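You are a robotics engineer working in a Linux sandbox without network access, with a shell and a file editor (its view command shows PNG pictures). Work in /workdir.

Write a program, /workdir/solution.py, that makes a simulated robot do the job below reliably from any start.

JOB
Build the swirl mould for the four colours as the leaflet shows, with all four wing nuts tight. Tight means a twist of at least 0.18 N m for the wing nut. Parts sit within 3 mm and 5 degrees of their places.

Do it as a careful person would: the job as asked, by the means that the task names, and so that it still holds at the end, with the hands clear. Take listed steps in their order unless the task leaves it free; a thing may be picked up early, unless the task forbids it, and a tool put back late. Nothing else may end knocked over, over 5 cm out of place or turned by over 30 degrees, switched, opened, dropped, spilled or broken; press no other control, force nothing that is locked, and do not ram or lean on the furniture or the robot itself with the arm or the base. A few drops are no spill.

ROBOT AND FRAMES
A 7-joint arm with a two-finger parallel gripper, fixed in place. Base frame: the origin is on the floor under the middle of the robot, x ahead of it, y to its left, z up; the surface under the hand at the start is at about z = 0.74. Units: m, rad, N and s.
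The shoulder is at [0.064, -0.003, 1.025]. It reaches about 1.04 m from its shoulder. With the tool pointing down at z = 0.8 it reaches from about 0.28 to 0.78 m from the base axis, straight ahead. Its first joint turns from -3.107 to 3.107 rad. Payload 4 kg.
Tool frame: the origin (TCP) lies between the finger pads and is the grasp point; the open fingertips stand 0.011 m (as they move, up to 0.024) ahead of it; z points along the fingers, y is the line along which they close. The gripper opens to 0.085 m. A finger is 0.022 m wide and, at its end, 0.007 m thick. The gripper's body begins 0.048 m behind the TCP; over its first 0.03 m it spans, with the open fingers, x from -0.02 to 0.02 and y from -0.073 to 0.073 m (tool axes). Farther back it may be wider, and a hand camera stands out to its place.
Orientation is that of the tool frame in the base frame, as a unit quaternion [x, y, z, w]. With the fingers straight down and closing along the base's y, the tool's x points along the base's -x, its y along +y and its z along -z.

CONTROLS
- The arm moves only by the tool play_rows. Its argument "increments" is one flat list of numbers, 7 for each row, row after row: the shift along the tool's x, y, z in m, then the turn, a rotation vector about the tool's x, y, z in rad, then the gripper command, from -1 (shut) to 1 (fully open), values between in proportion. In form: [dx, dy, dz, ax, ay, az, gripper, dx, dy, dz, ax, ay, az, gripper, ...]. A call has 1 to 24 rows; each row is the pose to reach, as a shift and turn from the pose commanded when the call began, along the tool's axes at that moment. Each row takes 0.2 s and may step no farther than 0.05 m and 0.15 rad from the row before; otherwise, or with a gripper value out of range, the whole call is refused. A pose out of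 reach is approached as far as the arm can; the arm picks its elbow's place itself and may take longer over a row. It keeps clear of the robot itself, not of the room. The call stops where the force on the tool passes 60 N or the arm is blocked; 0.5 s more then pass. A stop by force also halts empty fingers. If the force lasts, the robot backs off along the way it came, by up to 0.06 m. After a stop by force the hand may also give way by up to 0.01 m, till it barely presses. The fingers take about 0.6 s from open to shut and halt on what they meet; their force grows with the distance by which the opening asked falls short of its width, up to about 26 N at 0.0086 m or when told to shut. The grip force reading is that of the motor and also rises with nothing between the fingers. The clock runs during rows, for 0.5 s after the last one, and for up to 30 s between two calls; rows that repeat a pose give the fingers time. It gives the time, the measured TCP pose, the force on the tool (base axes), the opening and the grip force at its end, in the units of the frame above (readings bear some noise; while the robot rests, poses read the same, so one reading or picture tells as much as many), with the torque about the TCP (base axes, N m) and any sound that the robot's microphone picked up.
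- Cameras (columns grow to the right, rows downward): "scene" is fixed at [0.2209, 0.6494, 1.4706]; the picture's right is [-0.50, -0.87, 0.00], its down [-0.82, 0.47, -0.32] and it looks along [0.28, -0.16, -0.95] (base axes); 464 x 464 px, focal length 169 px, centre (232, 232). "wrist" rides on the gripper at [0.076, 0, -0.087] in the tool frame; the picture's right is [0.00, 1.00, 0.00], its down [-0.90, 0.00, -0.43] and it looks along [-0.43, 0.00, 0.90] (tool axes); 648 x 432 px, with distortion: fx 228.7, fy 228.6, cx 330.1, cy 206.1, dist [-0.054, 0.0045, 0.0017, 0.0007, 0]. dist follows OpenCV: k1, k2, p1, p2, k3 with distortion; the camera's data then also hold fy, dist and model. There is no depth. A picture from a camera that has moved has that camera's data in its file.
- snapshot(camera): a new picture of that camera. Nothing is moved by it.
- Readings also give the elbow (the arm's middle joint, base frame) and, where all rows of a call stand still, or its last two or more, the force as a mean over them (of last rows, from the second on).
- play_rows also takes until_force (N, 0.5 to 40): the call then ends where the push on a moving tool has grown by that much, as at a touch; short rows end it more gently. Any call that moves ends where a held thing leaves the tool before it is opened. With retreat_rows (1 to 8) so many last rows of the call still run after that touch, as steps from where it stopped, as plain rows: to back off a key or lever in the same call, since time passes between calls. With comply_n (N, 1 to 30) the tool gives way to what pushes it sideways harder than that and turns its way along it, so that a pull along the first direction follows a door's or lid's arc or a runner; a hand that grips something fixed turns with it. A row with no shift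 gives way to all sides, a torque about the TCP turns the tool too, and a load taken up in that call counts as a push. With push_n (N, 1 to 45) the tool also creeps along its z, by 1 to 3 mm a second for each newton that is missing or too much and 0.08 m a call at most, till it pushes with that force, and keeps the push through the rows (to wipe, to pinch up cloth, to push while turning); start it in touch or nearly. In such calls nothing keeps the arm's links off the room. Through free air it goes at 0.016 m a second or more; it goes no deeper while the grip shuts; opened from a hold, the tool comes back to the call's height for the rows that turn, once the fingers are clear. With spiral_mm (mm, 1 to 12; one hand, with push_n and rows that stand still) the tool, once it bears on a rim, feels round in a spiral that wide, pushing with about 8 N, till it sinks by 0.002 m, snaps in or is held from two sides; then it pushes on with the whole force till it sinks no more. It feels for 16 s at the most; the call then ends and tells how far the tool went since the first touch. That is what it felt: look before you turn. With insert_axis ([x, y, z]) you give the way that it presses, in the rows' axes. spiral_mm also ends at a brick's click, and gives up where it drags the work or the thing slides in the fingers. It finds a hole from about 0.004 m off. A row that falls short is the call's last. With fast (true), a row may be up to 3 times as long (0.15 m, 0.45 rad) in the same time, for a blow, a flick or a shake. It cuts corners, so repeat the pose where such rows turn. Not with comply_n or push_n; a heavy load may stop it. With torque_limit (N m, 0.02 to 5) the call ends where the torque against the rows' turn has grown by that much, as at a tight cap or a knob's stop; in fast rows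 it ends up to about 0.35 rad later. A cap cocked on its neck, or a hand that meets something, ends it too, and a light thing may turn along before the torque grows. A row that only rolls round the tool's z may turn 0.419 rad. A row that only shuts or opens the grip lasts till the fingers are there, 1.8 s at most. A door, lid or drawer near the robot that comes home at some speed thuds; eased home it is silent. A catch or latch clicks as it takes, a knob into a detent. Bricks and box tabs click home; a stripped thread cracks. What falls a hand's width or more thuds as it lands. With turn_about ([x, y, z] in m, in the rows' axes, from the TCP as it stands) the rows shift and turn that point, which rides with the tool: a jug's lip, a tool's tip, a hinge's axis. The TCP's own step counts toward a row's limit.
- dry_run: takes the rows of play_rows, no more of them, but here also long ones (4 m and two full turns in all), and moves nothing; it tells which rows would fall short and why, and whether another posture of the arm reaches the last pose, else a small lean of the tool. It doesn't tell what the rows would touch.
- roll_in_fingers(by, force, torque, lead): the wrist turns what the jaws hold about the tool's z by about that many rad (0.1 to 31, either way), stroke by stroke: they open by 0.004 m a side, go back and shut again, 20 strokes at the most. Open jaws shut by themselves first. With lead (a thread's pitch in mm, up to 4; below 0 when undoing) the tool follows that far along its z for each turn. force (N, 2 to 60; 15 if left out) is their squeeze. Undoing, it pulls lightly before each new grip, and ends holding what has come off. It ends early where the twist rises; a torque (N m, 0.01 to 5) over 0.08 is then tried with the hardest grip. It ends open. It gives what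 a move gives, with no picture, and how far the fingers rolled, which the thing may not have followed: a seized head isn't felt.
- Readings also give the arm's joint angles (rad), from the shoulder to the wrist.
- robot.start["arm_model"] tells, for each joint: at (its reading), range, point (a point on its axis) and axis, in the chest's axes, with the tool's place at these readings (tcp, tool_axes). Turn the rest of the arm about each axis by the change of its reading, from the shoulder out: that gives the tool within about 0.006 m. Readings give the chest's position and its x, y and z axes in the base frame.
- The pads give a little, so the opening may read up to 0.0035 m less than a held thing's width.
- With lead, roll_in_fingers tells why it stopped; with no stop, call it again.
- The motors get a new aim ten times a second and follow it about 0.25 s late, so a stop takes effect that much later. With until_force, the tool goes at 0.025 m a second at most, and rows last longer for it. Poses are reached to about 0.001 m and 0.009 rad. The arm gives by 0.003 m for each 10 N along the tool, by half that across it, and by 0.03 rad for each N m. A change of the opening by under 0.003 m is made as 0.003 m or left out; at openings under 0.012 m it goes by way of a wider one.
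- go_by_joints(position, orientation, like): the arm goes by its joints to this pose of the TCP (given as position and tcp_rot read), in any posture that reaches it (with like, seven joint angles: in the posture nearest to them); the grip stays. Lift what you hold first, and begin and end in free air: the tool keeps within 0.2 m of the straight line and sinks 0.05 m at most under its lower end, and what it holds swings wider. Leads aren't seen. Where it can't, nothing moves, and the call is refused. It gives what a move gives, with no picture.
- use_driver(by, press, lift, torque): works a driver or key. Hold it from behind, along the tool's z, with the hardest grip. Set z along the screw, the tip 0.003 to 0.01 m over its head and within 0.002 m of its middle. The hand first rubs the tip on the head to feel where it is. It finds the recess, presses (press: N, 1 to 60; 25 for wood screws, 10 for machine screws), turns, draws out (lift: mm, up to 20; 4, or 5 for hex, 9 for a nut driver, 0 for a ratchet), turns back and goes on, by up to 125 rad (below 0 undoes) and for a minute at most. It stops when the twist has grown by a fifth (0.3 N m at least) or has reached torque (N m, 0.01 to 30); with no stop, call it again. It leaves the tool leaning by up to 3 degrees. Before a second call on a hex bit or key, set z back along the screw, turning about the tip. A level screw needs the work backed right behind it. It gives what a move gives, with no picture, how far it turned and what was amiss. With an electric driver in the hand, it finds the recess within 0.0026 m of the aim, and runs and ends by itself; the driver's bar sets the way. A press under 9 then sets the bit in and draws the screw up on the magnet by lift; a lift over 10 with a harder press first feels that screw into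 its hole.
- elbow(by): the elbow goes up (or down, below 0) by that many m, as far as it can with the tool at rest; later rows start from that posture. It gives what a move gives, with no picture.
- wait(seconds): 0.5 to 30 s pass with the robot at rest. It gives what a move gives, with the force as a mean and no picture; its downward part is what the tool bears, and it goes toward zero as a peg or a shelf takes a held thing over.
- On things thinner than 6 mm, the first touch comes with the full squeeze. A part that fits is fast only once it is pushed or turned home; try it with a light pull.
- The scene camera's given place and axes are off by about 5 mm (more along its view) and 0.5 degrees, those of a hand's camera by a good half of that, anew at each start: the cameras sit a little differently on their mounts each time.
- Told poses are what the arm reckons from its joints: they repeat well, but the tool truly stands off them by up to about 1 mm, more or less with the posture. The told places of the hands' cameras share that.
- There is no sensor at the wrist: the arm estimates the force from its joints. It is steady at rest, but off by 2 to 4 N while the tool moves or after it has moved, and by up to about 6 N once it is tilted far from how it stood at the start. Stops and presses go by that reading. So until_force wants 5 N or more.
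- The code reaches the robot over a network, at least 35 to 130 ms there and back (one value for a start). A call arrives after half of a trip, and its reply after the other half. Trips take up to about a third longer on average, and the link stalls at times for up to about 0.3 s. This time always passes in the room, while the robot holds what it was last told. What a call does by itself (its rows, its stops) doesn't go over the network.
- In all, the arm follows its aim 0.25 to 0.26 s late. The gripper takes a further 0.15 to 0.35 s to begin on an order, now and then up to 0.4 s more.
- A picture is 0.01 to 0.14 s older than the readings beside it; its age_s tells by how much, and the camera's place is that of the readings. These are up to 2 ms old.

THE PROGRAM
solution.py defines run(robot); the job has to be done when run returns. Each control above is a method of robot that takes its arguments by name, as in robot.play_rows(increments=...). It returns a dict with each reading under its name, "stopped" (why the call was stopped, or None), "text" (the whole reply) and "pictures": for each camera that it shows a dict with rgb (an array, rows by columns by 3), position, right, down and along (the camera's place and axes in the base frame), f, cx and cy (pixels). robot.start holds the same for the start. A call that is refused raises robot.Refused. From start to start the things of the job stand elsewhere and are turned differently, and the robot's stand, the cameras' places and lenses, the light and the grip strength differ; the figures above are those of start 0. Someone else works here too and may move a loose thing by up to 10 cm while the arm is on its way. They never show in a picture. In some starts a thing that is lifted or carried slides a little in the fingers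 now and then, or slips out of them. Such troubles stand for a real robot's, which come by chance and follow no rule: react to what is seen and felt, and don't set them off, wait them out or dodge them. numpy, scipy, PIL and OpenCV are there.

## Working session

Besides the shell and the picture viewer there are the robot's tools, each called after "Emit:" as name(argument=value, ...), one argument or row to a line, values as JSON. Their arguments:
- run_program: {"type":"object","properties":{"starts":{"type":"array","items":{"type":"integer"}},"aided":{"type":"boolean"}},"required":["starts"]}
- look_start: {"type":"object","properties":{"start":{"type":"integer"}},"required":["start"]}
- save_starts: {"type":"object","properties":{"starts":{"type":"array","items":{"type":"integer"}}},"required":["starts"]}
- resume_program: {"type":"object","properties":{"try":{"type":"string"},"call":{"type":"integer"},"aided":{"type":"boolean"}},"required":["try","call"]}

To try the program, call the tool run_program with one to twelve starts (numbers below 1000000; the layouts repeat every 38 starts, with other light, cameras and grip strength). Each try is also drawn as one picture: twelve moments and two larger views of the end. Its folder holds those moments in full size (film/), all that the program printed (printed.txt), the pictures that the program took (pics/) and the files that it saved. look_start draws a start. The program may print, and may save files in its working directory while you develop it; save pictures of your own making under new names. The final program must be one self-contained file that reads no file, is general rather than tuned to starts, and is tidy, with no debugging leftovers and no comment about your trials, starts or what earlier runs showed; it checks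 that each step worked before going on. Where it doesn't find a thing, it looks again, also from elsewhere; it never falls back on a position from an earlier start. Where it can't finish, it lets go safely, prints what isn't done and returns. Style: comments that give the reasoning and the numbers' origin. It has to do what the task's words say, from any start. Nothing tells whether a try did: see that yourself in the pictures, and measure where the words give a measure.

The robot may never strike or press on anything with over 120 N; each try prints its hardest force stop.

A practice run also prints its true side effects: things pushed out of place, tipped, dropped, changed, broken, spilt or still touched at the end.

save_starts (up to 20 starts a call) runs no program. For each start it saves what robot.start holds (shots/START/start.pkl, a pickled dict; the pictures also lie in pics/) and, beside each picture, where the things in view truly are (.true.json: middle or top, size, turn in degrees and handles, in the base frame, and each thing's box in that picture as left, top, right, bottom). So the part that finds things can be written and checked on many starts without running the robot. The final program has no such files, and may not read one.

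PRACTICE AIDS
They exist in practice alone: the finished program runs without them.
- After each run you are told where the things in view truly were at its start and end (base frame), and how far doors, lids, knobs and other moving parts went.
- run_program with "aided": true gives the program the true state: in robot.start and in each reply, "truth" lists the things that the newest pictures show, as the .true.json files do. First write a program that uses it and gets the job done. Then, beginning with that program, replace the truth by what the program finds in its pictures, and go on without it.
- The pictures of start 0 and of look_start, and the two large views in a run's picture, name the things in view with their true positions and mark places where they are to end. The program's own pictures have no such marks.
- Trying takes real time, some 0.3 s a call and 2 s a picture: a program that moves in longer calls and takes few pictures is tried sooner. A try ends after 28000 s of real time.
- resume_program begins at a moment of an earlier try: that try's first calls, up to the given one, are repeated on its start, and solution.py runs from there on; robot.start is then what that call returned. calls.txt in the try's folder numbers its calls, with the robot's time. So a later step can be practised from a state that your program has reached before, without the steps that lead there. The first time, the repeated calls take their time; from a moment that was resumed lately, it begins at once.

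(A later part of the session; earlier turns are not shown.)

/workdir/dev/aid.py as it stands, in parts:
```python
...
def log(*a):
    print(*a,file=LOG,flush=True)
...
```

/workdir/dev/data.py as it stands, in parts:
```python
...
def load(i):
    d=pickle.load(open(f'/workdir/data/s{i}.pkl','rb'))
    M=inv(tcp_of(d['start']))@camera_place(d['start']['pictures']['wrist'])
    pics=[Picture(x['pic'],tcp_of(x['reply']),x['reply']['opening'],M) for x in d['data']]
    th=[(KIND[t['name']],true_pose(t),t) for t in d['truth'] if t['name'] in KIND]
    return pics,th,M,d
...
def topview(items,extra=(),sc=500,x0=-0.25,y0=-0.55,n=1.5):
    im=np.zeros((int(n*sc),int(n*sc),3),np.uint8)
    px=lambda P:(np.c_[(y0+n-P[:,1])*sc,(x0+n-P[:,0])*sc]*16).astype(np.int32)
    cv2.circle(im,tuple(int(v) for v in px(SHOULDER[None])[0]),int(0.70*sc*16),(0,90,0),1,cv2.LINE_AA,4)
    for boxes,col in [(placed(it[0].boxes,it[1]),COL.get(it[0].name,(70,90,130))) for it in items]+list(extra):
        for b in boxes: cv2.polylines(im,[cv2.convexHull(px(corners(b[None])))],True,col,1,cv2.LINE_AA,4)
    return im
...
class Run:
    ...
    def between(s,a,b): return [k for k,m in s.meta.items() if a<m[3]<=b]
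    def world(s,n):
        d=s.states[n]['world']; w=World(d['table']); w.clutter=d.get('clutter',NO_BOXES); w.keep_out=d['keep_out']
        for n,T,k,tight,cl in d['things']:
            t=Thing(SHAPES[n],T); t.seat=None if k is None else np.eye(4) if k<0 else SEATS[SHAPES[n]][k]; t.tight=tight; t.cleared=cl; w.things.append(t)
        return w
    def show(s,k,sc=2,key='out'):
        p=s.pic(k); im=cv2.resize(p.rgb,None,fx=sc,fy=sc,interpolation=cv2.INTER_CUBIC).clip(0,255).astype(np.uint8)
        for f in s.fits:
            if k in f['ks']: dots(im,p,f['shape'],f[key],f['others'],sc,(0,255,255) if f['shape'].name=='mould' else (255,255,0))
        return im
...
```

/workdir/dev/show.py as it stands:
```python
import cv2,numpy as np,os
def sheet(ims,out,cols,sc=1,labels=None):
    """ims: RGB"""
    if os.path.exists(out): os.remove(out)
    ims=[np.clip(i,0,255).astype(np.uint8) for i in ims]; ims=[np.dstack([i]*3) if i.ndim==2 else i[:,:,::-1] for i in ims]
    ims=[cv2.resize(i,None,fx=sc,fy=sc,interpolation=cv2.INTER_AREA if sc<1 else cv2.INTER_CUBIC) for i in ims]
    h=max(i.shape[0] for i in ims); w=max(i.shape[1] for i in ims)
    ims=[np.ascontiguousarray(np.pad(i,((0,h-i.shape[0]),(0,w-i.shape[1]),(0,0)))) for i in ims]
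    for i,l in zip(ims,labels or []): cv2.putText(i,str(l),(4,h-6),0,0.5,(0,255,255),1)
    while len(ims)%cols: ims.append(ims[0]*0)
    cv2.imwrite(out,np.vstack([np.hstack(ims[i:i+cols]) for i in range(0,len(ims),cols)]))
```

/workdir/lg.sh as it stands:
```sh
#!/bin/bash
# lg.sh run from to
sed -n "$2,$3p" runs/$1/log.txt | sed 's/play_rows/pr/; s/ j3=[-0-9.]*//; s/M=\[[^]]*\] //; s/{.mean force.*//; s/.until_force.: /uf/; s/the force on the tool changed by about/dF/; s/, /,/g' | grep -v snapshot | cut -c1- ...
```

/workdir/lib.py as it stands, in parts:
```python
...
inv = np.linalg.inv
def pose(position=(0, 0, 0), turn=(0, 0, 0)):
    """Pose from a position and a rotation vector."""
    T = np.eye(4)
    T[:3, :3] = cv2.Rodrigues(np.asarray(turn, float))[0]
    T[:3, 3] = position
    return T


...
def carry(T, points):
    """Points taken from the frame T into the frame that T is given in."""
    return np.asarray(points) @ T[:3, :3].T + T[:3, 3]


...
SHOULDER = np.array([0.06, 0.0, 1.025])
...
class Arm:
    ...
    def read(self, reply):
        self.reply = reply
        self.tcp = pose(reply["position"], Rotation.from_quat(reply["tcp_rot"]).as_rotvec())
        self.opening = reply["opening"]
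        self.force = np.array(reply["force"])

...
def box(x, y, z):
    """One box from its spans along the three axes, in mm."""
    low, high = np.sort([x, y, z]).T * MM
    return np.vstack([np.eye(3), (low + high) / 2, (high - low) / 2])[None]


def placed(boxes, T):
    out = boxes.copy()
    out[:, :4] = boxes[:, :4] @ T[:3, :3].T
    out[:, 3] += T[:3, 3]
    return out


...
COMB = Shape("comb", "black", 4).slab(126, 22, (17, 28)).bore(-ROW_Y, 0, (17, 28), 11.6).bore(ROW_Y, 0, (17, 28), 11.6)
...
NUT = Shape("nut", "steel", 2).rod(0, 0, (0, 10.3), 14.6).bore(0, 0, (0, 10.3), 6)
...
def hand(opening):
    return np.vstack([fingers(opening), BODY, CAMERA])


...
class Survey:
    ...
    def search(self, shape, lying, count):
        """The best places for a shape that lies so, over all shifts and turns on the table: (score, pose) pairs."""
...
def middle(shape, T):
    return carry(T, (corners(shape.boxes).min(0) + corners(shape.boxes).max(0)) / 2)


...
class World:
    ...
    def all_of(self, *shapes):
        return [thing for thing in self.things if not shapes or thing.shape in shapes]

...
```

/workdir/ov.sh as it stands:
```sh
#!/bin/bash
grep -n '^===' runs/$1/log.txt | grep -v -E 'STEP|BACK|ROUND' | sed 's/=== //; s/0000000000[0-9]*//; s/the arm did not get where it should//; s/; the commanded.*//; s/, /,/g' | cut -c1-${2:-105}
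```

```bash
cd /workdir; sed -n '80,200p' dev/data.py; python - <<'EOF'
import pickle,glob,numpy as np
for i in [31,107]+list(range(112,131)):
    d=pickle.load(open(f'/workdir/shots/{i}/start.pkl','rb'))
    print(i,i%38,d['joint angles'],d['position'])
EOF
./ov.sh 030_start111 | sed -n '1,48p'
```

```text
    if not w.all_of(DIVIDER_BOARD): w.things.append(Thing(DIVIDER_BOARD,frame([(103,0),(27,0)],[t.pose[:3,3] for t in sorted(w.all_of(DIVIDER),key=side)[::2]])))
    if not w.all_of(LEAFLET): w.things.append(Thing(LEAFLET,w.table@shift(0.07,0.05)@turn_z(-np.pi/2)@shift(z=0.003)@turn_x(55*DEG)))
    w.base.seat=np.eye(4)
    return w
SHAPES={s.name:s for s in KIND.values()}; SHAPES['grooves']=WALL.grooves; SHAPES['holders']=CHEEKS
class Run:
    def __init__(s,name):
        import glob
        s.dir=f'/workdir/runs/{name}'; s.files=sorted(glob.glob(s.dir+'/pics/*_wrist.png'),key=lambda f:int(f.split('/')[-1].split('_')[0])); s.meta={}; s.fits=[]; s.states={}; s.truth={}
        f=open(s.dir+'/fits.pkl','rb')
        try:
            while 1:
                r=pickle.load(f)
                if r[0]=='pic': s.meta[r[1]]=r[2:6]; s.truth[r[1]]=r[6] if len(r)>6 else []
                elif r[0]=='state': s.states[r[1]]=dict(r[3],tag=r[2])
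                else:
                    sh=SHAPES[r[2]] if isinstance(r[2],str) else Shape('mould','grey',0)
                    if sh.name=='mould': sh.edges,sh.radii,sh.boxes=[x.astype(float) for x in r[2]]; sh.cores=sh.boxes
                    s.fits.append(dict(k=r[1][0],ks=r[1],shape=sh,T=r[3],others=r[4].astype(float),spread=r[5],axes=r[6],search=r[7],out=r[8],support=r[9]))
        except EOFError: pass
        s.files=s.files[len(s.files)-len(s.meta):]
    def pic(s,k,mount=None):
        import json
        f=s.files[k-1]; d=json.load(open(f[:-3]+'json')); d['rgb']=cv2.imread(f)[:,:,::-1]
        tool,op,M,n=s.meta[k]
        p=Picture(d,tool,op,s.meta[max(s.meta)][2] if mount is None else mount); p.k=k
        return p
    def between(s,a,b): return [k for k,m in s.meta.items() if a<m[3]<=b]
    def world(s,n):
        d=s.states[n]['world']; w=World(d['table']); w.clutter=d.get('clutter',NO_BOXES); w.keep_out=d['keep_out']
        for n,T,k,tight,cl in d['things']:
            t=Thing(SHAPES[n],T); t.seat=None if k is None else np.eye(4) if k<0 else SEATS[SHAPES[n]][k]; t.tight=tight; t.cleared=cl; w.things.append(t)
        return w
    def show(s,k,sc=2,key='out'):
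        p=s.pic(k); im=cv2.resize(p.rgb,None,fx=sc,fy=sc,interpolation=cv2.INTER_CUBIC).clip(0,255).astype(np.uint8)
        for f in s.fits:
            if k in f['ks']: dots(im,p,f['shape'],f[key],f['others'],sc,(0,255,255) if f['shape'].name=='mould' else (255,255,0))
        return im
def dots(im,p,shape,T,others,sc,col):
    P,_=seen_edges(shape,T,p,others)
    for u in (p.project(carry(T,P))+0.5)*sc-0.5: cv2.circle(im,(int(u[0]*16),int(u[1]*16)),14,col,-1,cv2.LINE_AA,4)
    return im
31 31 [1.339, 0.291, -0.058, 1.45, 0.017, 1.401, 1.745] [0.1402, 0.4224, 1.0651]
107 31 [2.087, -0.714, 1.36, 1.691, 0.698, 1.62, 2.386] [0.4276, -0.0129, 1.0558]
112 36 [0.117, 0.339, -0.536, 1.435, 0.173, 1.415, 2.485] [0.4389, 0.2045, 1.0656]
113 37 [-1.0, 0.314, 0.002, 1.527, -0.002, 1.302, -2.143] [0.295, -0.3633, 1.0321]
114 0 [1.052, 0.284, 0.0, 1.484, -0.002, 1.372, 2.086] [0.27, 0.3715, 1.0577]
115 1 [-0.637, 0.442, -1.119, 1.6, 0.405, 1.356, 2.609] [0.457, 0.0504, 1.0333]
116 2 [0.578, 0.311, -0.194, 1.67, 0.065, 1.168, 2.353] [0.3689, 0.2745, 0.9931]
117 3 [-0.487, 0.618, -0.92, 1.408, 0.49, 1.354, 2.695] [0.5431, 0.0189, 0.9967]
118 4 [1.258, 0.271, 0.0, 1.539, 0.0, 1.332, 1.881] [0.187, 0.398, 1.0463]
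119 5 [-0.347, 0.457, 0.485, 1.215, -0.211, 1.515, -2.339] [0.4596, -0.2911, 1.0738]
120 6 [1.161, 0.365, -0.005, 1.564, 0.0, 1.213, 1.974] [0.2343, 0.409, 0.9983]
121 7 [1.384, 0.372, 0.01, 1.58, -0.003, 1.19, 1.768] [0.1446, 0.4363, 0.9906]
122 8 [-0.007, 0.375, -0.632, 1.618, 0.232, 1.225, 2.473] [0.4384, 0.1816, 1.0026]
123 9 [0.546, 0.305, -0.223, 1.429, 0.072, 1.414, 2.375] [0.3889, 0.2806, 1.0686]
124 10 [0.949, 0.278, -0.024, 1.491, 0.007, 1.375, 2.166] [0.299, 0.3491, 1.0584]
125 11 [2.152, -0.756, 1.379, 1.536, 0.75, 1.726, 2.443] [0.459, -0.0285, 1.0792]
126 12 [0.567, 0.215, -0.195, 1.531, 0.042, 1.4, 2.375] [0.356, 0.2627, 1.0734]
127 13 [-0.82, 0.691, -1.484, 1.595, 0.689, 1.497, 2.443] [0.4685, 0.0054, 1.0247]
128 14 [-0.03, 0.29, -0.599, 1.545, 0.164, 1.358, 2.557] [0.4292, 0.1653, 1.0546]
129 15 [0.016, 0.269, -0.548, 1.484, 0.141, 1.428, 2.576] [0.4278, 0.1684, 1.078]
130 16 [0.511, 0.468, -0.206, 1.3, 0.093, 1.384, 2.424] [0.4561, 0.2946, 1.0337]
35:STOCK complete
44:holds nut 100 err=[-0.4,0.8,0.3] tilt 90/90 yaw 27.0/-152.2
45:take nut lean 20 52 w 0.0346 open 0.0566 0.0566 cost 1.66
55:set_down [717.2,-54.6,742.3] [3.4,25.8,163.1]
58:TROUBLE  (stopped in row 5: the held thing left the tool
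97:STOCK complete
110:holds wall 35 err=[0.1,0.1,0.0] tilt 0/0 yaw 41.0/41.0
111:take wall lean 0 0 w 0.02 open 0.042 0.042 cost 0.0
156:haul [0.024 0.   ]
157:take wall lean 0 0 w 0.02 open 0.042 0.042 cost 0.0
181:holds wall 20 err=[0.1,-0.4,0.0] tilt 4/4 yaw -169.0/-169.2
182:take wall lean 4 0 w 0.02 open 0.042 0.042 cost 0.16
228:holds pin 108 err=[0.3,-0.1,0.0] tilt 0/0 yaw -49.0/0.0
229:take pin lean 0 0 w 0.01 open 0.032 0.032 cost 0.0
282:holds pin 116 err=[0.6,0.0,0.0] tilt 0/0 yaw -49.0/58.5
283:take pin lean 0 0 w 0.01 open 0.032 0.032 cost 0.0
308:TROUBLE the pin slipped out of the fingers
374:STOCK nut:3
385:into seat pin 2
398:holds end 41 err=[-0.1,-0.1,0.0] tilt 0/180 yaw 41.0/-139.2
399:take end lean 0 0 w 0.012 open 0.034 0.034 cost 0.0
454:holds end 43 err=[0.4,0.3,0.0] tilt 0/180 yaw 41.0/-139.1
455:take end lean 0 0 w 0.012 open 0.034 0.034 cost 0.0
509:holds divider 77 err=[0.1,-0.1,0.0] tilt 0/0 yaw 45.0/44.9
510:take divider lean 0 0 w 0.038 open 0.06 0.06 cost 0.0
573:holds divider 100 err=[-0.1,-0.2,0.0] tilt 0/0 yaw -135.0/-135.1
574:take divider lean 0 0 w 0.038 open 0.06 0.06 cost 0.0
629:holds divider 76 err=[-0.1,0.3,0.0] tilt 0/0 yaw 45.0/44.9
630:take divider lean 10 10 w 0.038 open 0.06 0.06 cost 0.06
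685:holds comb 68 err=[-0.0,0.7,0.0] tilt 90/90 yaw 36.0/-143.7
686:take comb lean 10 63 w 0.011 open 0.033 0.019 cost 3.22
692:TROUBLE the comb is not where it was
727:STOCK complete
736:holds comb 44 err=[0.4,0.4,0.0] tilt 90/90 yaw 35.0/-144.9
737:take comb lean 10 63 w 0.011 open 0.033 0.019 cost 3.28
746:set_down [158.2,606.3,753.0] [5.1,-38.6,-160.8]
766:holds comb 92 err=[0.7,-0.4,0.0] tilt 90/90 yaw -127.0/-127.1
767:take comb lean 10 63 w 0.011 open 0.033 0.019 cost 3.52
776:set_down [159.7,606.9,753.0] [-26.4,-7.1,29.4]
797:holds comb 92 err=[0.5,-0.1,0.0] tilt 90/90 yaw -166.0/-165.5
798:take comb lean 10 63 w 0.011 open 0.033 0.019 cost 3.35
808:set_down [162.1,609.3,753.0] [16.3,-28.2,-117.4]
828:holds comb 38 err=[-0.1,-0.3,0.0] tilt 0/0 yaw -99.0/80.9
829:take comb lean 0 0 w 0.022 open 0.044 0.044 cost 0.08
882:TROUBLE the nut is not where it was
918:STOCK complete
926:TROUBLE the nut is not where it was
989:STOCK nut:3
```

```bash
cd /workdir; ./lg.sh 030_start111 44 64 200; cd dev; cat > /tmp/t.py <<'EOF'
import sys; sys.path.insert(0,'/workdir/dev')
from data import *
r=Run('030_start111'); ns=sorted(r.states); print([(n,r.states[n]['tag']) for n in ns[:8]])
n=[n for n in ns if r.states[n]['tag']=='step'][0]; w=r.world(n)
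print(w.table, carry(inv(w.table),(0.717,-0.054,0.74)), carry(inv(w.table),SHOULDER))
for t in w.all_of(NUT): print(t.pose[:3,3],carry(inv(w.table),t.pose[:3,3]))
n2=[n for n in ns if r.states[n]['tag']=='back'][1]; d=r.states[n2]; print(d['tcp'],carry(inv(w.table),d['tcp'][:3,3]))
im=topview([(t.shape,t.pose) for t in w.things],[(w.room,(90,90,90)),(placed(hand(0.03),d['tcp']),(0,255,0)),(placed(box((-398,398),(-667,667),(0,1)),w.table),(200,120,0))])
sheet([im])
EOF
OMP_NUM_THREADS=1 python /tmp/t.py
```

```text
=== holds nut 100 err=[-0.4,0.8,0.3] tilt 90/90 yaw 27.0/-152.2
=== take nut lean 20 52 w 0.0346 open 0.0566 0.0566 cost 1.66
#39 elbow 0 {'by': 0.2} t=66.5 p=[0.3457,0.2259,0.8941] F=[-0.5,-0.8,0.2] op=0.0851 ff=0.1  {'out of reach,approached as far as the arm can': 'row 1'}
#40 pr 24  t=72.5 p=[0.3507,0.2053,0.8952] F=[-1.8,-1.7,-0.7] op=0.0572 ff=0.0  
#41 pr 11  t=75.7 p=[0.3586,0.2021,0.8241] F=[-1.5,-0.6,1.6] op=0.0572 ff=0.1  
   fit nut p17 n=152 s=0.78 d=[0.6,0.0,0.4] [0.0,-0.5,-0.0]
#43 pr 1  t=77.1 p=[0.3541,0.2097,0.8008] F=[-0.3,-0.1,0.4] op=0.0572 ff=0.1  
#44 pr 6 {uf7} t=79.5 p=[0.3488,0.221,0.7677] F=[-0.7,-0.1,0.5] op=0.0572 ff=0.0  
#45 pr 5  t=81.8 p=[0.349,0.221,0.7681] F=[-0.7,-0.1,0.5] op=0.0347 ff=38.6  
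#46 pr 4  t=83.4 p=[0.3489,0.2204,0.8034] F=[-0.4,0.6,-0.1] op=0.0347 ff=38.7  
=== set_down [717.2,-54.6,742.3] [3.4,25.8,163.1]
#47 pr 24  t=89.1 p=[0.6916,0.001,0.9047] F=[0.1,-1.3,-0.6] op=0.0347 ff=38.4  
#48 pr 9  t=90.8 p=[0.7126,-0.0656,0.8964] F=[-0.1,-1.5,1.0] op=0.0144 ff=2.2 stopped in row 5: the held thing left the tool; the commanded pose is now the measured one {'heard': 'thud'}
=== TROUBLE the arm did not get where it should (stopped in row 5: the held thing left the tool; the commanded pose is now the measured one)
=== BACK call 48
#49 pr 5  t=92.7 p=[0.7127,-0.0656,0.8967] F=[-0.2,-1.4,0.9] op=0.0 ff=31.6  {'heard': 'thud,thud'}
#50 pr 8  t=95.1 p=[0.6567,-0.0606,0.9575] F=[-0.8,-1.7,0.3] op=0.0 ff=31.4  
=== ROUND call 50
#51 pr 14  t=99.6 p=[0.4798,-0.0004,0.978] F=[0.4,-0.4,-1.9] op=0.0851 ff=0.1  
[(32, 'step'), (48, 'back'), (50, 'round'), (84, 'step'), (114, 'step'), (123, 'step'), (148, 'step'), (174, 'step')]
[[ 0.707 -0.707  0.     0.548]
 [ 0.707  0.707  0.     0.502]
 [ 0.     0.     1.     0.74 ]
 [ 0.     0.     0.     1.   ]] [-0.274 -0.513  0.   ] [-0.7   -0.01   0.285]
[0.575 0.142 0.755] [-0.235 -0.273  0.015]
[0.341 0.235 0.747] [-0.335 -0.043  0.007]
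[0.449 0.085 0.747] [-0.365 -0.225  0.007]
[0.815 0.116 0.747] [-0.084 -0.462  0.007]
[[ 0.932  0.362 -0.002  0.474]
 [ 0.362 -0.932 -0.002  0.317]
 [-0.002  0.002 -1.     0.935]
 [ 0.     0.     0.     1.   ]] [-0.183 -0.079  0.196]Traceback (most recent call last):
  File "/tmp/t.py", line 9, in <module>
    sheet([im])
    ~~~~~^^^^^^
TypeError: sheet() missing 2 required positional arguments: 'out' and 'cols'
```

View /workdir/v.png

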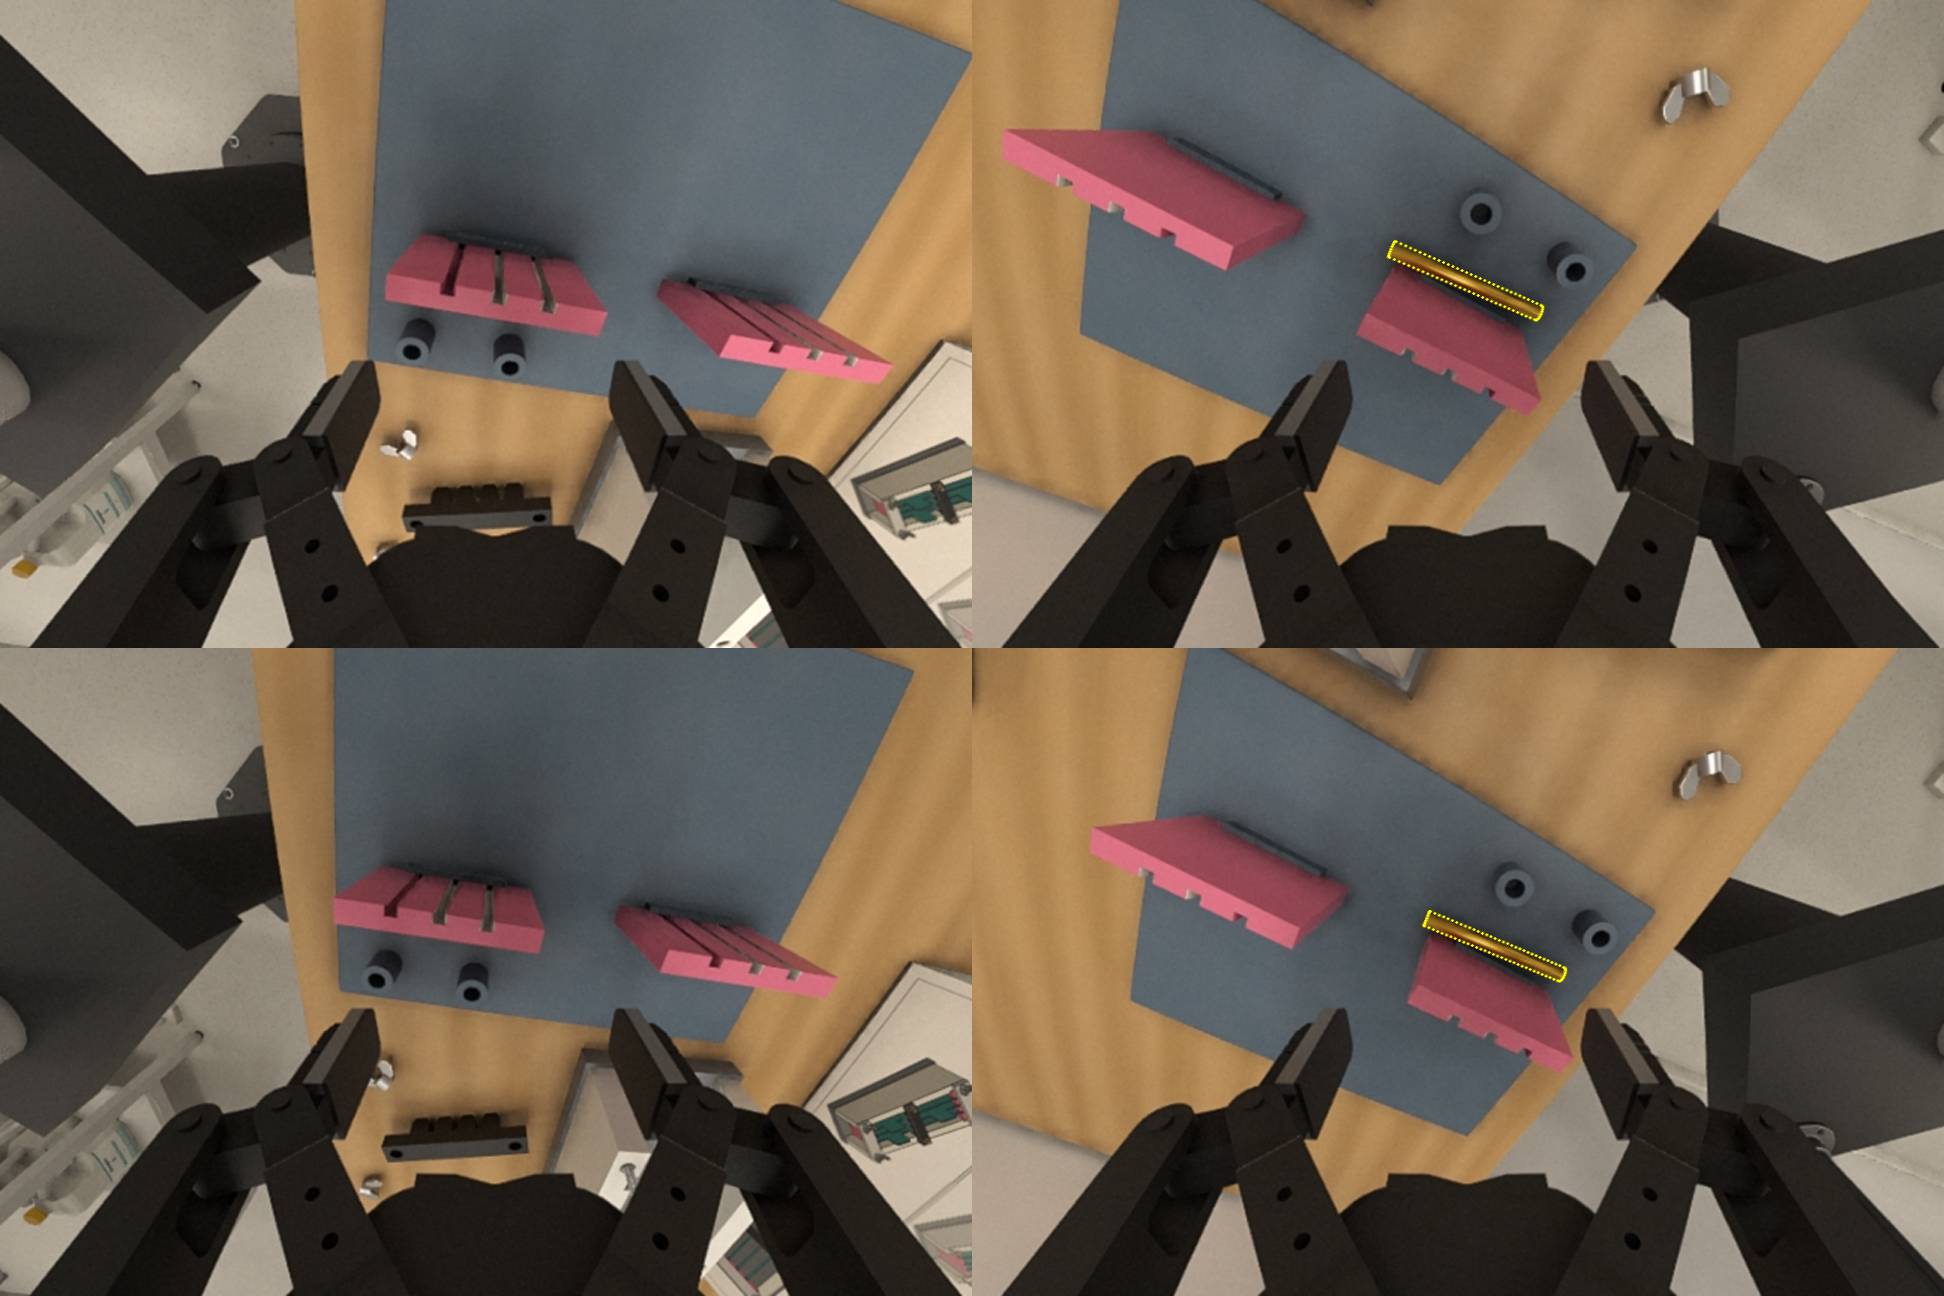

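```bash
cd /workdir; python - <<'EOF'
import glob,re
for f in sorted(glob.glob('runs/0[23]*/log.txt')):
    L=open(f).read().split('\n'); take=None; inj=-99; t0=p0=None
    for i,l in enumerate(L):
        if l.startswith('=== take'): take=l.split()[2]; t0=None; inj=-99
        if 'INJECT' in l: inj=i
        m=re.search(r't=([\d.]+) p=\[([^\]]*)\].*ff=([\d.]+)',l)
        if m and take and t0 is None and float(m[3])>10: t0=float(m[1]); p0=eval(m[2])
        if m and 'held thing left' in l and inj<0 and t0:
            p=eval(m[2]); print(f.split('/')[1],take,'dt',round(float(m[1])-t0,1),'dz',round(p[2]-p0[2],3),'dxy',round(((p[0]-p0[0])**2+(p[1]-p0[1])**2)**.5,3),'uf' if 'until_force' in l else '')
EOF
```

```text
022_start48 wall dt 4.8 dz 0.127 dxy 0.262 
023_start52 nut dt 2.5 dz 0.128 dxy 0.001 
023_start52 nut dt 4.1 dz 0.126 dxy 0.148 
023_start52 nut dt 1.6 dz 0.036 dxy 0.001 
023_start52 nut dt 2.5 dz 0.138 dxy 0.001 
023_start52 nut dt 1.2 dz 0.033 dxy 0.001 
023_start52 nut dt 6.7 dz 0.137 dxy 0.507 
023_start52 nut dt 1.5 dz 0.034 dxy 0.0 
023_start55 wall dt 1.6 dz 0.036 dxy 0.001 
023_start55 divider dt 995.4 dz 0.206 dxy 0.693 
024_start52 pin dt 1.2 dz 0.033 dxy 0.0 
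024_start55 divider dt 2.7 dz 0.128 dxy 0.004 
025_start3 wall dt 1.5 dz 0.035 dxy 0.0 
025_start5 divider dt 1.3 dz 0.035 dxy 0.0 
026_start58 divider dt 74.8 dz 0.206 dxy 0.359 
026_start59 end dt 2.1 dz 0.048 dxy 0.001 
026_start62 bar dt 12.9 dz -0.004 dxy 0.747 uf
026_start62 nut dt 2.4 dz 0.127 dxy 0.0 
027_start29 end dt 1.9 dz 0.036 dxy 0.001 
027_start29 end dt 2.1 dz 0.043 dxy 0.0 
029_start67 divider dt 116.6 dz 0.224 dxy 0.792 
030_start111 nut dt 9.0 dz 0.128 dxy 0.463 
030_start111 pin dt 10.0 dz 0.073 dxy 0.311 uf
030_start79 wall dt 2.5 dz 0.12 dxy 0.001 
030_start90 nut dt 3.3 dz 0.137 dxy 0.019 
```

```bash
cd /workdir/dev; cat > /tmp/t.py <<'EOF'
import sys,glob,pickle,re,numpy as np
for d in sorted(glob.glob('/workdir/runs/02[4-9]*')+glob.glob('/workdir/runs/03*')):
    try: f=open(d+'/fits.pkl','rb')
    except: continue
    L=open(d+'/log.txt').read().split('\n'); ev=[]; n=0
    for l in L:
        m=re.match(r'#(\d+)',l)
        if m: n=int(m[1])
        if l.startswith('=== take') or l.startswith('=== shove'): ev.append((n,l.split()[2]))
    seen={}; out=[]
    try:
        while 1:
            r=pickle.load(f)
            if r[0]!='pic' or len(r)<7: continue
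            n=r[5]; tool=r[2]
            for t in r[6]:
                k=t['name']; c=np.array(t['centre']); old=seen.setdefault(k,[])
                if old and min(np.linalg.norm(c-o[0]) for o in old)>0.008:
                    short={'mould base':'base','brass pin':'pin','long mould wall':'wall','slotted mould end':'end','spacer comb':'comb','clamp bar':'bar','wing nut':'nut'}.get(k,k)
                    taken=[e for e in ev if e[1]==short and e[0]+8<n]
                    if not taken and n>36 and short!='base' or short=='base' and not any(e[1]=='wall' and e[0]+8<n for e in ev):
                        out.append(f'{short}@{n} d={min(np.linalg.norm(c-o[0]) for o in old):.3f} hand={np.linalg.norm(tool[:2,3]-c[:2]):.2f}')
                if not old or min(np.linalg.norm(c-o[0]) for o in old)>0.002: old.append((c,n))
    except EOFError: pass
    print(d.split('/')[-1],out[:5])
EOF
python /tmp/t.py | grep -v '\[\]'
```

```text
024_start41 ['end@173 d=0.409 hand=0.00']
024_start49 ['wall@87 d=0.357 hand=0.00', 'end@216 d=0.378 hand=0.00', 'bar@373 d=0.149 hand=0.00']
024_start52 ['wall@72 d=0.383 hand=0.00', 'end@222 d=0.347 hand=0.00', 'bar@403 d=0.011 hand=0.31', 'bar@403 d=0.011 hand=0.37', 'divider board@403 d=0.016 hand=0.38']
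024_start55 ['wall@43 d=0.408 hand=0.00']
025_start3 ['bar@101 d=0.153 hand=0.00']
025_start8 ['bar@96 d=0.150 hand=0.00', 'swirl mould leaflet@381 d=0.018 hand=0.35']
026_start58 ['end@163 d=0.413 hand=0.00']
026_start59 ['wall@82 d=0.349 hand=0.00']
026_start61 ['end@198 d=0.383 hand=0.00', 'divider@247 d=0.366 hand=0.06', 'comb@316 d=0.196 hand=0.00', 'bar@339 d=0.367 hand=0.00']
026_start62 ['divider@243 d=0.336 hand=0.06', 'comb@323 d=0.209 hand=0.00']
027_start15 ['bar@62 d=0.365 hand=0.00', 'nut@68 d=0.064 hand=0.06', 'nut@71 d=0.034 hand=0.10', 'wall@155 d=0.367 hand=0.00', 'end@263 d=0.395 hand=0.00']
027_start16 ['bar@65 d=0.257 hand=0.00', 'end@182 d=0.389 hand=0.00', 'nut@381 d=0.312 hand=0.00']
027_start25 ['nut@63 d=0.029 hand=0.03', 'nut@67 d=0.055 hand=0.31', 'end@224 d=0.397 hand=0.00']
027_start26 ['end@243 d=0.390 hand=0.00']
027_start27 ['end@179 d=0.395 hand=0.00', 'bar@330 d=0.156 hand=0.00']
027_start29 ['wall@88 d=0.361 hand=0.00']
027_start30 ['end@213 d=0.402 hand=0.00']
027_start32 ['wall@46 d=0.360 hand=0.00', 'end@161 d=0.393 hand=0.00', 'bar@315 d=0.350 hand=0.00']
028_start29 ['wall@607 d=0.104 hand=0.35', 'end@607 d=0.221 hand=0.46', 'divider@607 d=0.503 hand=0.76', 'divider@607 d=0.021 hand=0.38', 'bar@607 d=0.308 hand=0.28']
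029_start20 ['bar@47 d=0.365 hand=0.00', 'end@291 d=0.413 hand=0.00']
029_start21 ['bar@72 d=0.383 hand=0.00']
029_start24 ['end@217 d=0.435 hand=0.00', 'divider@269 d=0.341 hand=0.06', 'comb@484 d=0.212 hand=0.00', 'nut@559 d=0.204 hand=0.01']
029_start36 ['bar@71 d=0.271 hand=0.00', 'wall@89 d=0.351 hand=0.00']
029_start37 ['wall@65 d=0.303 hand=0.00', 'pin@111 d=0.223 hand=0.00', 'end@161 d=0.248 hand=0.00']
029_start64 ['end@252 d=0.390 hand=0.00']
029_start67 ['wall@177 d=0.362 hand=0.00', 'end@274 d=0.398 hand=0.00']
030_start111 ['comb@402 d=0.052 hand=0.02']
030_start81 ['end@215 d=0.393 hand=0.00', 'comb@344 d=0.426 hand=0.00']
030_start90 ['end@189 d=0.345 hand=0.00', 'comb@189 d=0.051 hand=0.27']
030_start95 ['divider@232 d=0.391 hand=0.06', 'bar@336 d=0.319 hand=0.00']
```

```bash
cd /workdir; ./lg.sh 030_start111 686 693 170; ./lg.sh 030_start111 736 830 150 | grep -v 'fit ' | cut -c1-120; grep -h -A1 '=== take comb' runs/02[5-9]*/log.txt runs/03*/log.txt | grep take | awk '{print $5,$6,$8}' | sort | uniq -c
```

```text
=== take comb lean 10 63 w 0.011 open 0.033 0.019 cost 3.22
#400 elbow 0 {'by': 0.2} t=830.4 p=[0.346,0.4887,0.8421] F=[-0.9,0.2,1.9] op=0.0848 ff=0.0  {'out of reach,approached as far as the arm can': 'row 1'}
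#401 pr 23  t=835.9 p=[0.3847,0.5063,0.8289] F=[-1.4,-0.4,1.0] op=0.0331 ff=0.1  
   fit comb p142 n=148 s=0.17 d=[-0.6,0.0,-2.1] [0.0,1.2,-0.0]
   fit comb p142 n=148 s=0.17 d=[-0.6,0.1,-2.1] [0.1,1.3,-0.0]
=== TROUBLE the comb is not where it was
=== BACK call 402
=== holds comb 44 err=[0.4,0.4,0.0] tilt 90/90 yaw 35.0/-144.9
=== take comb lean 10 63 w 0.011 open 0.033 0.019 cost 3.28
#441 elbow 0 {'by': 0.2} t=938.1 p=[0.3981,0.4938,0.863] F=[-3.0,-1.3,0.9] op=0.0851 ff=0.0  {'out of reach,approached a
#442 pr 15  t=942.1 p=[0.437,0.5113,0.8276] F=[-0.7,-1.3,0.8] op=0.0331 ff=0.0  
#444 pr 1  t=943.5 p=[0.4405,0.5141,0.8038] F=[-2.4,0.1,0.9] op=0.0331 ff=0.1  
#445 pr 6 {uf7} t=945.7 p=[0.4455,0.5171,0.7683] F=[-1.5,-1.2,0.9] op=0.0331 ff=0.1  
#446 pr 5  t=948.2 p=[0.4453,0.5172,0.7682] F=[-1.5,-0.5,0.0] op=0.0121 ff=39.0  
#447 pr 4  t=949.8 p=[0.4452,0.5166,0.8032] F=[-2.1,0.0,0.8] op=0.0121 ff=38.6  
=== set_down [158.2,606.3,753.0] [5.1,-38.6,-160.8]
#448 pr 24  t=955.5 p=[0.1062,0.5761,0.9139] F=[-0.4,-2.3,-0.8] op=0.0121 ff=38.9  
#449 pr 17  t=959.7 p=[0.109,0.5882,0.8156] F=[1.5,-2.4,-1.6] op=0.0121 ff=38.7  
#451 pr 1  t=961.2 p=[0.1093,0.5882,0.7896] F=[-0.6,-2.0,0.4] op=0.0121 ff=38.8  
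#452 pr 2 {uf7} t=962.5 p=[0.109,0.5882,0.7802] F=[-0.1,-1.7,2.1] op=0.0121 ff=39.0  
#453 pr 5  t=964.4 p=[0.1091,0.5879,0.7797] F=[-0.2,-1.4,0.9] op=0.0196 ff=0.4  
#454 pr 4  t=966.1 p=[0.1332,0.5394,0.8071] F=[-0.2,-0.1,1.0] op=0.0196 ff=0.1  
=== STEP call 454 t=966.1 built 10
#455 pr 24  t=972.0 p=[0.039,0.5527,0.9257] F=[-1.2,-1.1,-0.1] op=0.0851 ff=0.1  
#456 pr 24  t=977.6 p=[0.1119,0.5791,0.8972] F=[-1.0,-0.2,0.6] op=0.0851 ff=0.1  
#457 pr 11  t=980.6 p=[0.1561,0.613,0.8356] F=[-1.7,0.7,3.2] op=0.0851 ff=0.1  
#459 pr 13  t=984.4 p=[0.1558,0.6128,0.836] F=[-0.8,-1.8,2.1] op=0.0851 ff=0.1  
#461 pr 13  t=988.3 p=[0.1558,0.6129,0.8355] F=[-1.7,-1.6,1.5] op=0.0851 ff=0.0  
=== holds comb 92 err=[0.7,-0.4,0.0] tilt 90/90 yaw -127.0/-127.1
=== take comb lean 10 63 w 0.011 open 0.033 0.019 cost 3.52
#463 elbow 0 {'by': 0.2} t=991.9 p=[0.1557,0.613,0.8359] F=[-3.1,-0.8,1.1] op=0.0851 ff=0.1  {'out of reach,approached a
#464 pr 15  t=995.8 p=[0.1738,0.6416,0.8412] F=[-0.9,-0.7,0.9] op=0.0337 ff=0.0  
#466 pr 1  t=997.3 p=[0.176,0.6448,0.8149] F=[0.8,-1.2,1.1] op=0.0337 ff=0.1  
#467 pr 6 {uf7} t=999.5 p=[0.18,0.6487,0.7805] F=[-2.6,-1.3,2.9] op=0.0337 ff=0.2  
#468 pr 5  t=1001.7 p=[0.1798,0.6488,0.7809] F=[-3.0,-0.9,2.6] op=0.0121 ff=39.2  
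#469 pr 4  t=1003.2 p=[0.1792,0.6487,0.8163] F=[0.0,-1.9,-1.6] op=0.0121 ff=38.6  
=== set_down [159.7,606.9,753.0] [-26.4,-7.1,29.4]
#470 pr 23  t=1008.8 p=[0.2086,0.6245,0.8171] F=[0.6,0.0,0.3] op=0.0121 ff=38.7  
#471 elbow 0 {'by': 0.2} t=1014.3 p=[0.2081,0.6245,0.8175] F=[0.1,-1.2,1.2] op=0.0121 ff=39.1  
#473 pr 1  t=1015.9 p=[0.2086,0.6244,0.7928] F=[0.8,-2.3,-0.5] op=0.0121 ff=38.8  
#474 pr 2 {uf7} t=1017.1 p=[0.2092,0.6245,0.7843] F=[2.7,-1.9,5.7] op=0.0121 ff=38.4  
#475 pr 5  t=1019.8 p=[0.2088,0.6242,0.784] F=[0.9,-1.2,1.9] op=0.0196 ff=0.3  
#476 pr 4  t=1021.4 p=[0.2255,0.5736,0.8083] F=[-0.5,1.5,2.0] op=0.0196 ff=0.0  
=== STEP call 476 t=1021.4 built 10
#477 elbow 0 {'by': 0.2} t=1024.0 p=[0.2257,0.5735,0.8087] F=[0.9,-0.4,0.1] op=0.0196 ff=0.1  {'out of reach,approached 
#478 pr 24  t=1033.0 p=[0.1577,0.6123,0.861] F=[-3.7,-0.1,-1.5] op=0.0851 ff=0.0  
#479 pr 1  t=1034.0 p=[0.1579,0.6126,0.837] F=[-3.2,0.8,0.7] op=0.0851 ff=0.1  
#480 elbow 0 {'by': 0.2} t=1035.6 p=[0.1574,0.6126,0.8357] F=[-3.1,-0.6,1.3] op=0.0851 ff=0.0  {'out of reach,approached
#482 pr 13  t=1039.5 p=[0.158,0.6124,0.8359] F=[-0.2,0.5,1.8] op=0.0851 ff=0.2  
#484 pr 13  t=1043.4 p=[0.1573,0.6126,0.8359] F=[-2.0,-1.1,1.3] op=0.0851 ff=0.0  
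=== holds comb 92 err=[0.5,-0.1,0.0] tilt 90/90 yaw -166.0/-165.5
=== take comb lean 10 63 w 0.011 open 0.033 0.019 cost 3.35
#486 elbow 0 {'by': 0.2} t=1048.4 p=[0.1571,0.6126,0.8359] F=[-2.8,-2.1,-0.7] op=0.0851 ff=0.0  {'out of reach,approache
#487 pr 24  t=1054.0 p=[0.1162,0.6207,0.8891] F=[-2.8,0.5,-0.1] op=0.0337 ff=0.0  
#488 pr 6  t=1056.0 p=[0.1115,0.6216,0.8356] F=[-2.6,-1.0,1.6] op=0.0337 ff=0.0  
#490 pr 1  t=1057.5 p=[0.1075,0.6205,0.8128] F=[-1.6,-1.5,0.7] op=0.0337 ff=0.1  
#491 pr 6 {uf7} t=1059.7 p=[0.1018,0.6183,0.7767] F=[-1.8,-2.7,1.6] op=0.0337 ff=0.2  
#492 pr 5  t=1062.0 p=[0.1019,0.6183,0.7771] F=[-1.7,-2.5,2.0] op=0.0121 ff=38.7  
#493 pr 4  t=1063.6 p=[0.102,0.6189,0.8119] F=[-3.5,-3.6,-1.1] op=0.0121 ff=39.0  
=== set_down [162.1,609.3,753.0] [16.3,-28.2,-117.4]
#494 pr 22  t=1068.8 p=[0.1415,0.5619,0.8154] F=[-1.8,-1.0,-1.6] op=0.0121 ff=39.1  
#495 elbow 0 {'by': 0.2} t=1070.1 p=[0.1419,0.5616,0.8158] F=[-2.4,-1.6,-0.8] op=0.0121 ff=38.0  {'out of reach,approach
#497 pr 1  t=1071.7 p=[0.1409,0.5621,0.7912] F=[-2.1,0.6,0.3] op=0.0121 ff=38.7  
#498 pr 2 {uf7} t=1073.0 p=[0.14,0.5617,0.7812] F=[-1.3,-2.6,4.3] op=0.0121 ff=38.3  
#499 pr 5  t=1075.2 p=[0.1403,0.5617,0.7791] F=[-1.2,-1.4,0.1] op=0.0196 ff=0.1  
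#500 pr 4  t=1076.9 p=[0.1927,0.5465,0.8061] F=[-2.8,1.9,0.0] op=0.0196 ff=0.1  
=== STEP call 500 t=1076.9 built 10
#501 pr 24  t=1082.9 p=[0.1559,0.6127,0.8622] F=[-2.1,-0.5,0.4] op=0.0851 ff=0.0  
#502 pr 1  t=1083.9 p=[0.1559,0.6127,0.8367] F=[-2.5,-1.1,0.6] op=0.0851 ff=0.1  
#503 elbow 0 {'by': 0.2} t=1085.2 p=[0.1559,0.6125,0.8365] F=[-2.6,-1.2,0.8] op=0.0851 ff=0.1  {'out of reach,approached
#505 pr 13  t=1088.9 p=[0.1556,0.6126,0.8359] F=[-1.2,-0.7,1.9] op=0.0851 ff=0.0  
#507 pr 13  t=1092.7 p=[0.156,0.6122,0.836] F=[-2.5,0.4,2.2] op=0.0851 ff=0.1  
=== holds comb 38 err=[-0.1,-0.3,0.0] tilt 0/0 yaw -99.0/80.9
=== take comb lean 0 0 w 0.022 open 0.044 0.044 cost 0.08
#509 elbow 0 {'by': 0.2} t=1095.0 p=[0.1558,0.6121,0.8359] F=[-2.6,-0.4,2.6] op=0.0851 ff=0.1  {'out of reach,approached
     20 0 0 0.022
      1 0 16 0.022
      1 1 10 0.022
      6 10 10 0.022
      1 10 19 0.022
      4 10 63 0.011
      3 20 20 0.022
      1 7 0 0.022
```

```bash
cd /workdir/dev; cat > /tmp/t.py <<'EOF'
import sys; sys.path.insert(0,'/workdir/dev')
from data import *
r=Run('030_start111')
ims=[]
for a,b in((449,450),(472,472),(496,496)):
    k=r.between(a-1,b)[0]; f=[f for f in r.fits if f['k']==k][-1]; tool=r.meta[k][0]
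    print('held z',f['out'][:3,2],'tool z',tool[:3,2],[ (t['tilt'],t['centre']) for t in r.truth[k] if 'comb' in t['name']]); ims.append(r.show(k,1))
for a in (465,489,511):
    k=r.between(a-1,a+2)[0]; f=[f for f in r.fits if f['k']==k][-1]; print('after z',f['out'][:3,2],middle(COMB,f['out'])); ims.append(r.show(k,1))
sheet(ims,'/workdir/v.png',3)
EOF
OMP_NUM_THREADS=1 python /tmp/t.py
```

```text
held z [-0.118  0.436  0.892] tool z [-0.401  0.801 -0.444] [(27, [0.156, 0.613, 0.8])]
held z [-0.232  0.396  0.888] tool z [-0.292  0.843 -0.453] [(27, [0.155, 0.616, 0.799])]
held z [-0.396  0.227  0.89 ] tool z [-0.847  0.283 -0.449] [(27, [0.156, 0.612, 0.801])]
after z [-0.795  0.606 -0.   ] [0.156 0.603 0.759]
after z [-0.253  0.968 -0.   ] [0.154 0.624 0.759]
after z [-0.    -0.001  1.   ] [0.173 0.604 0.762]
```

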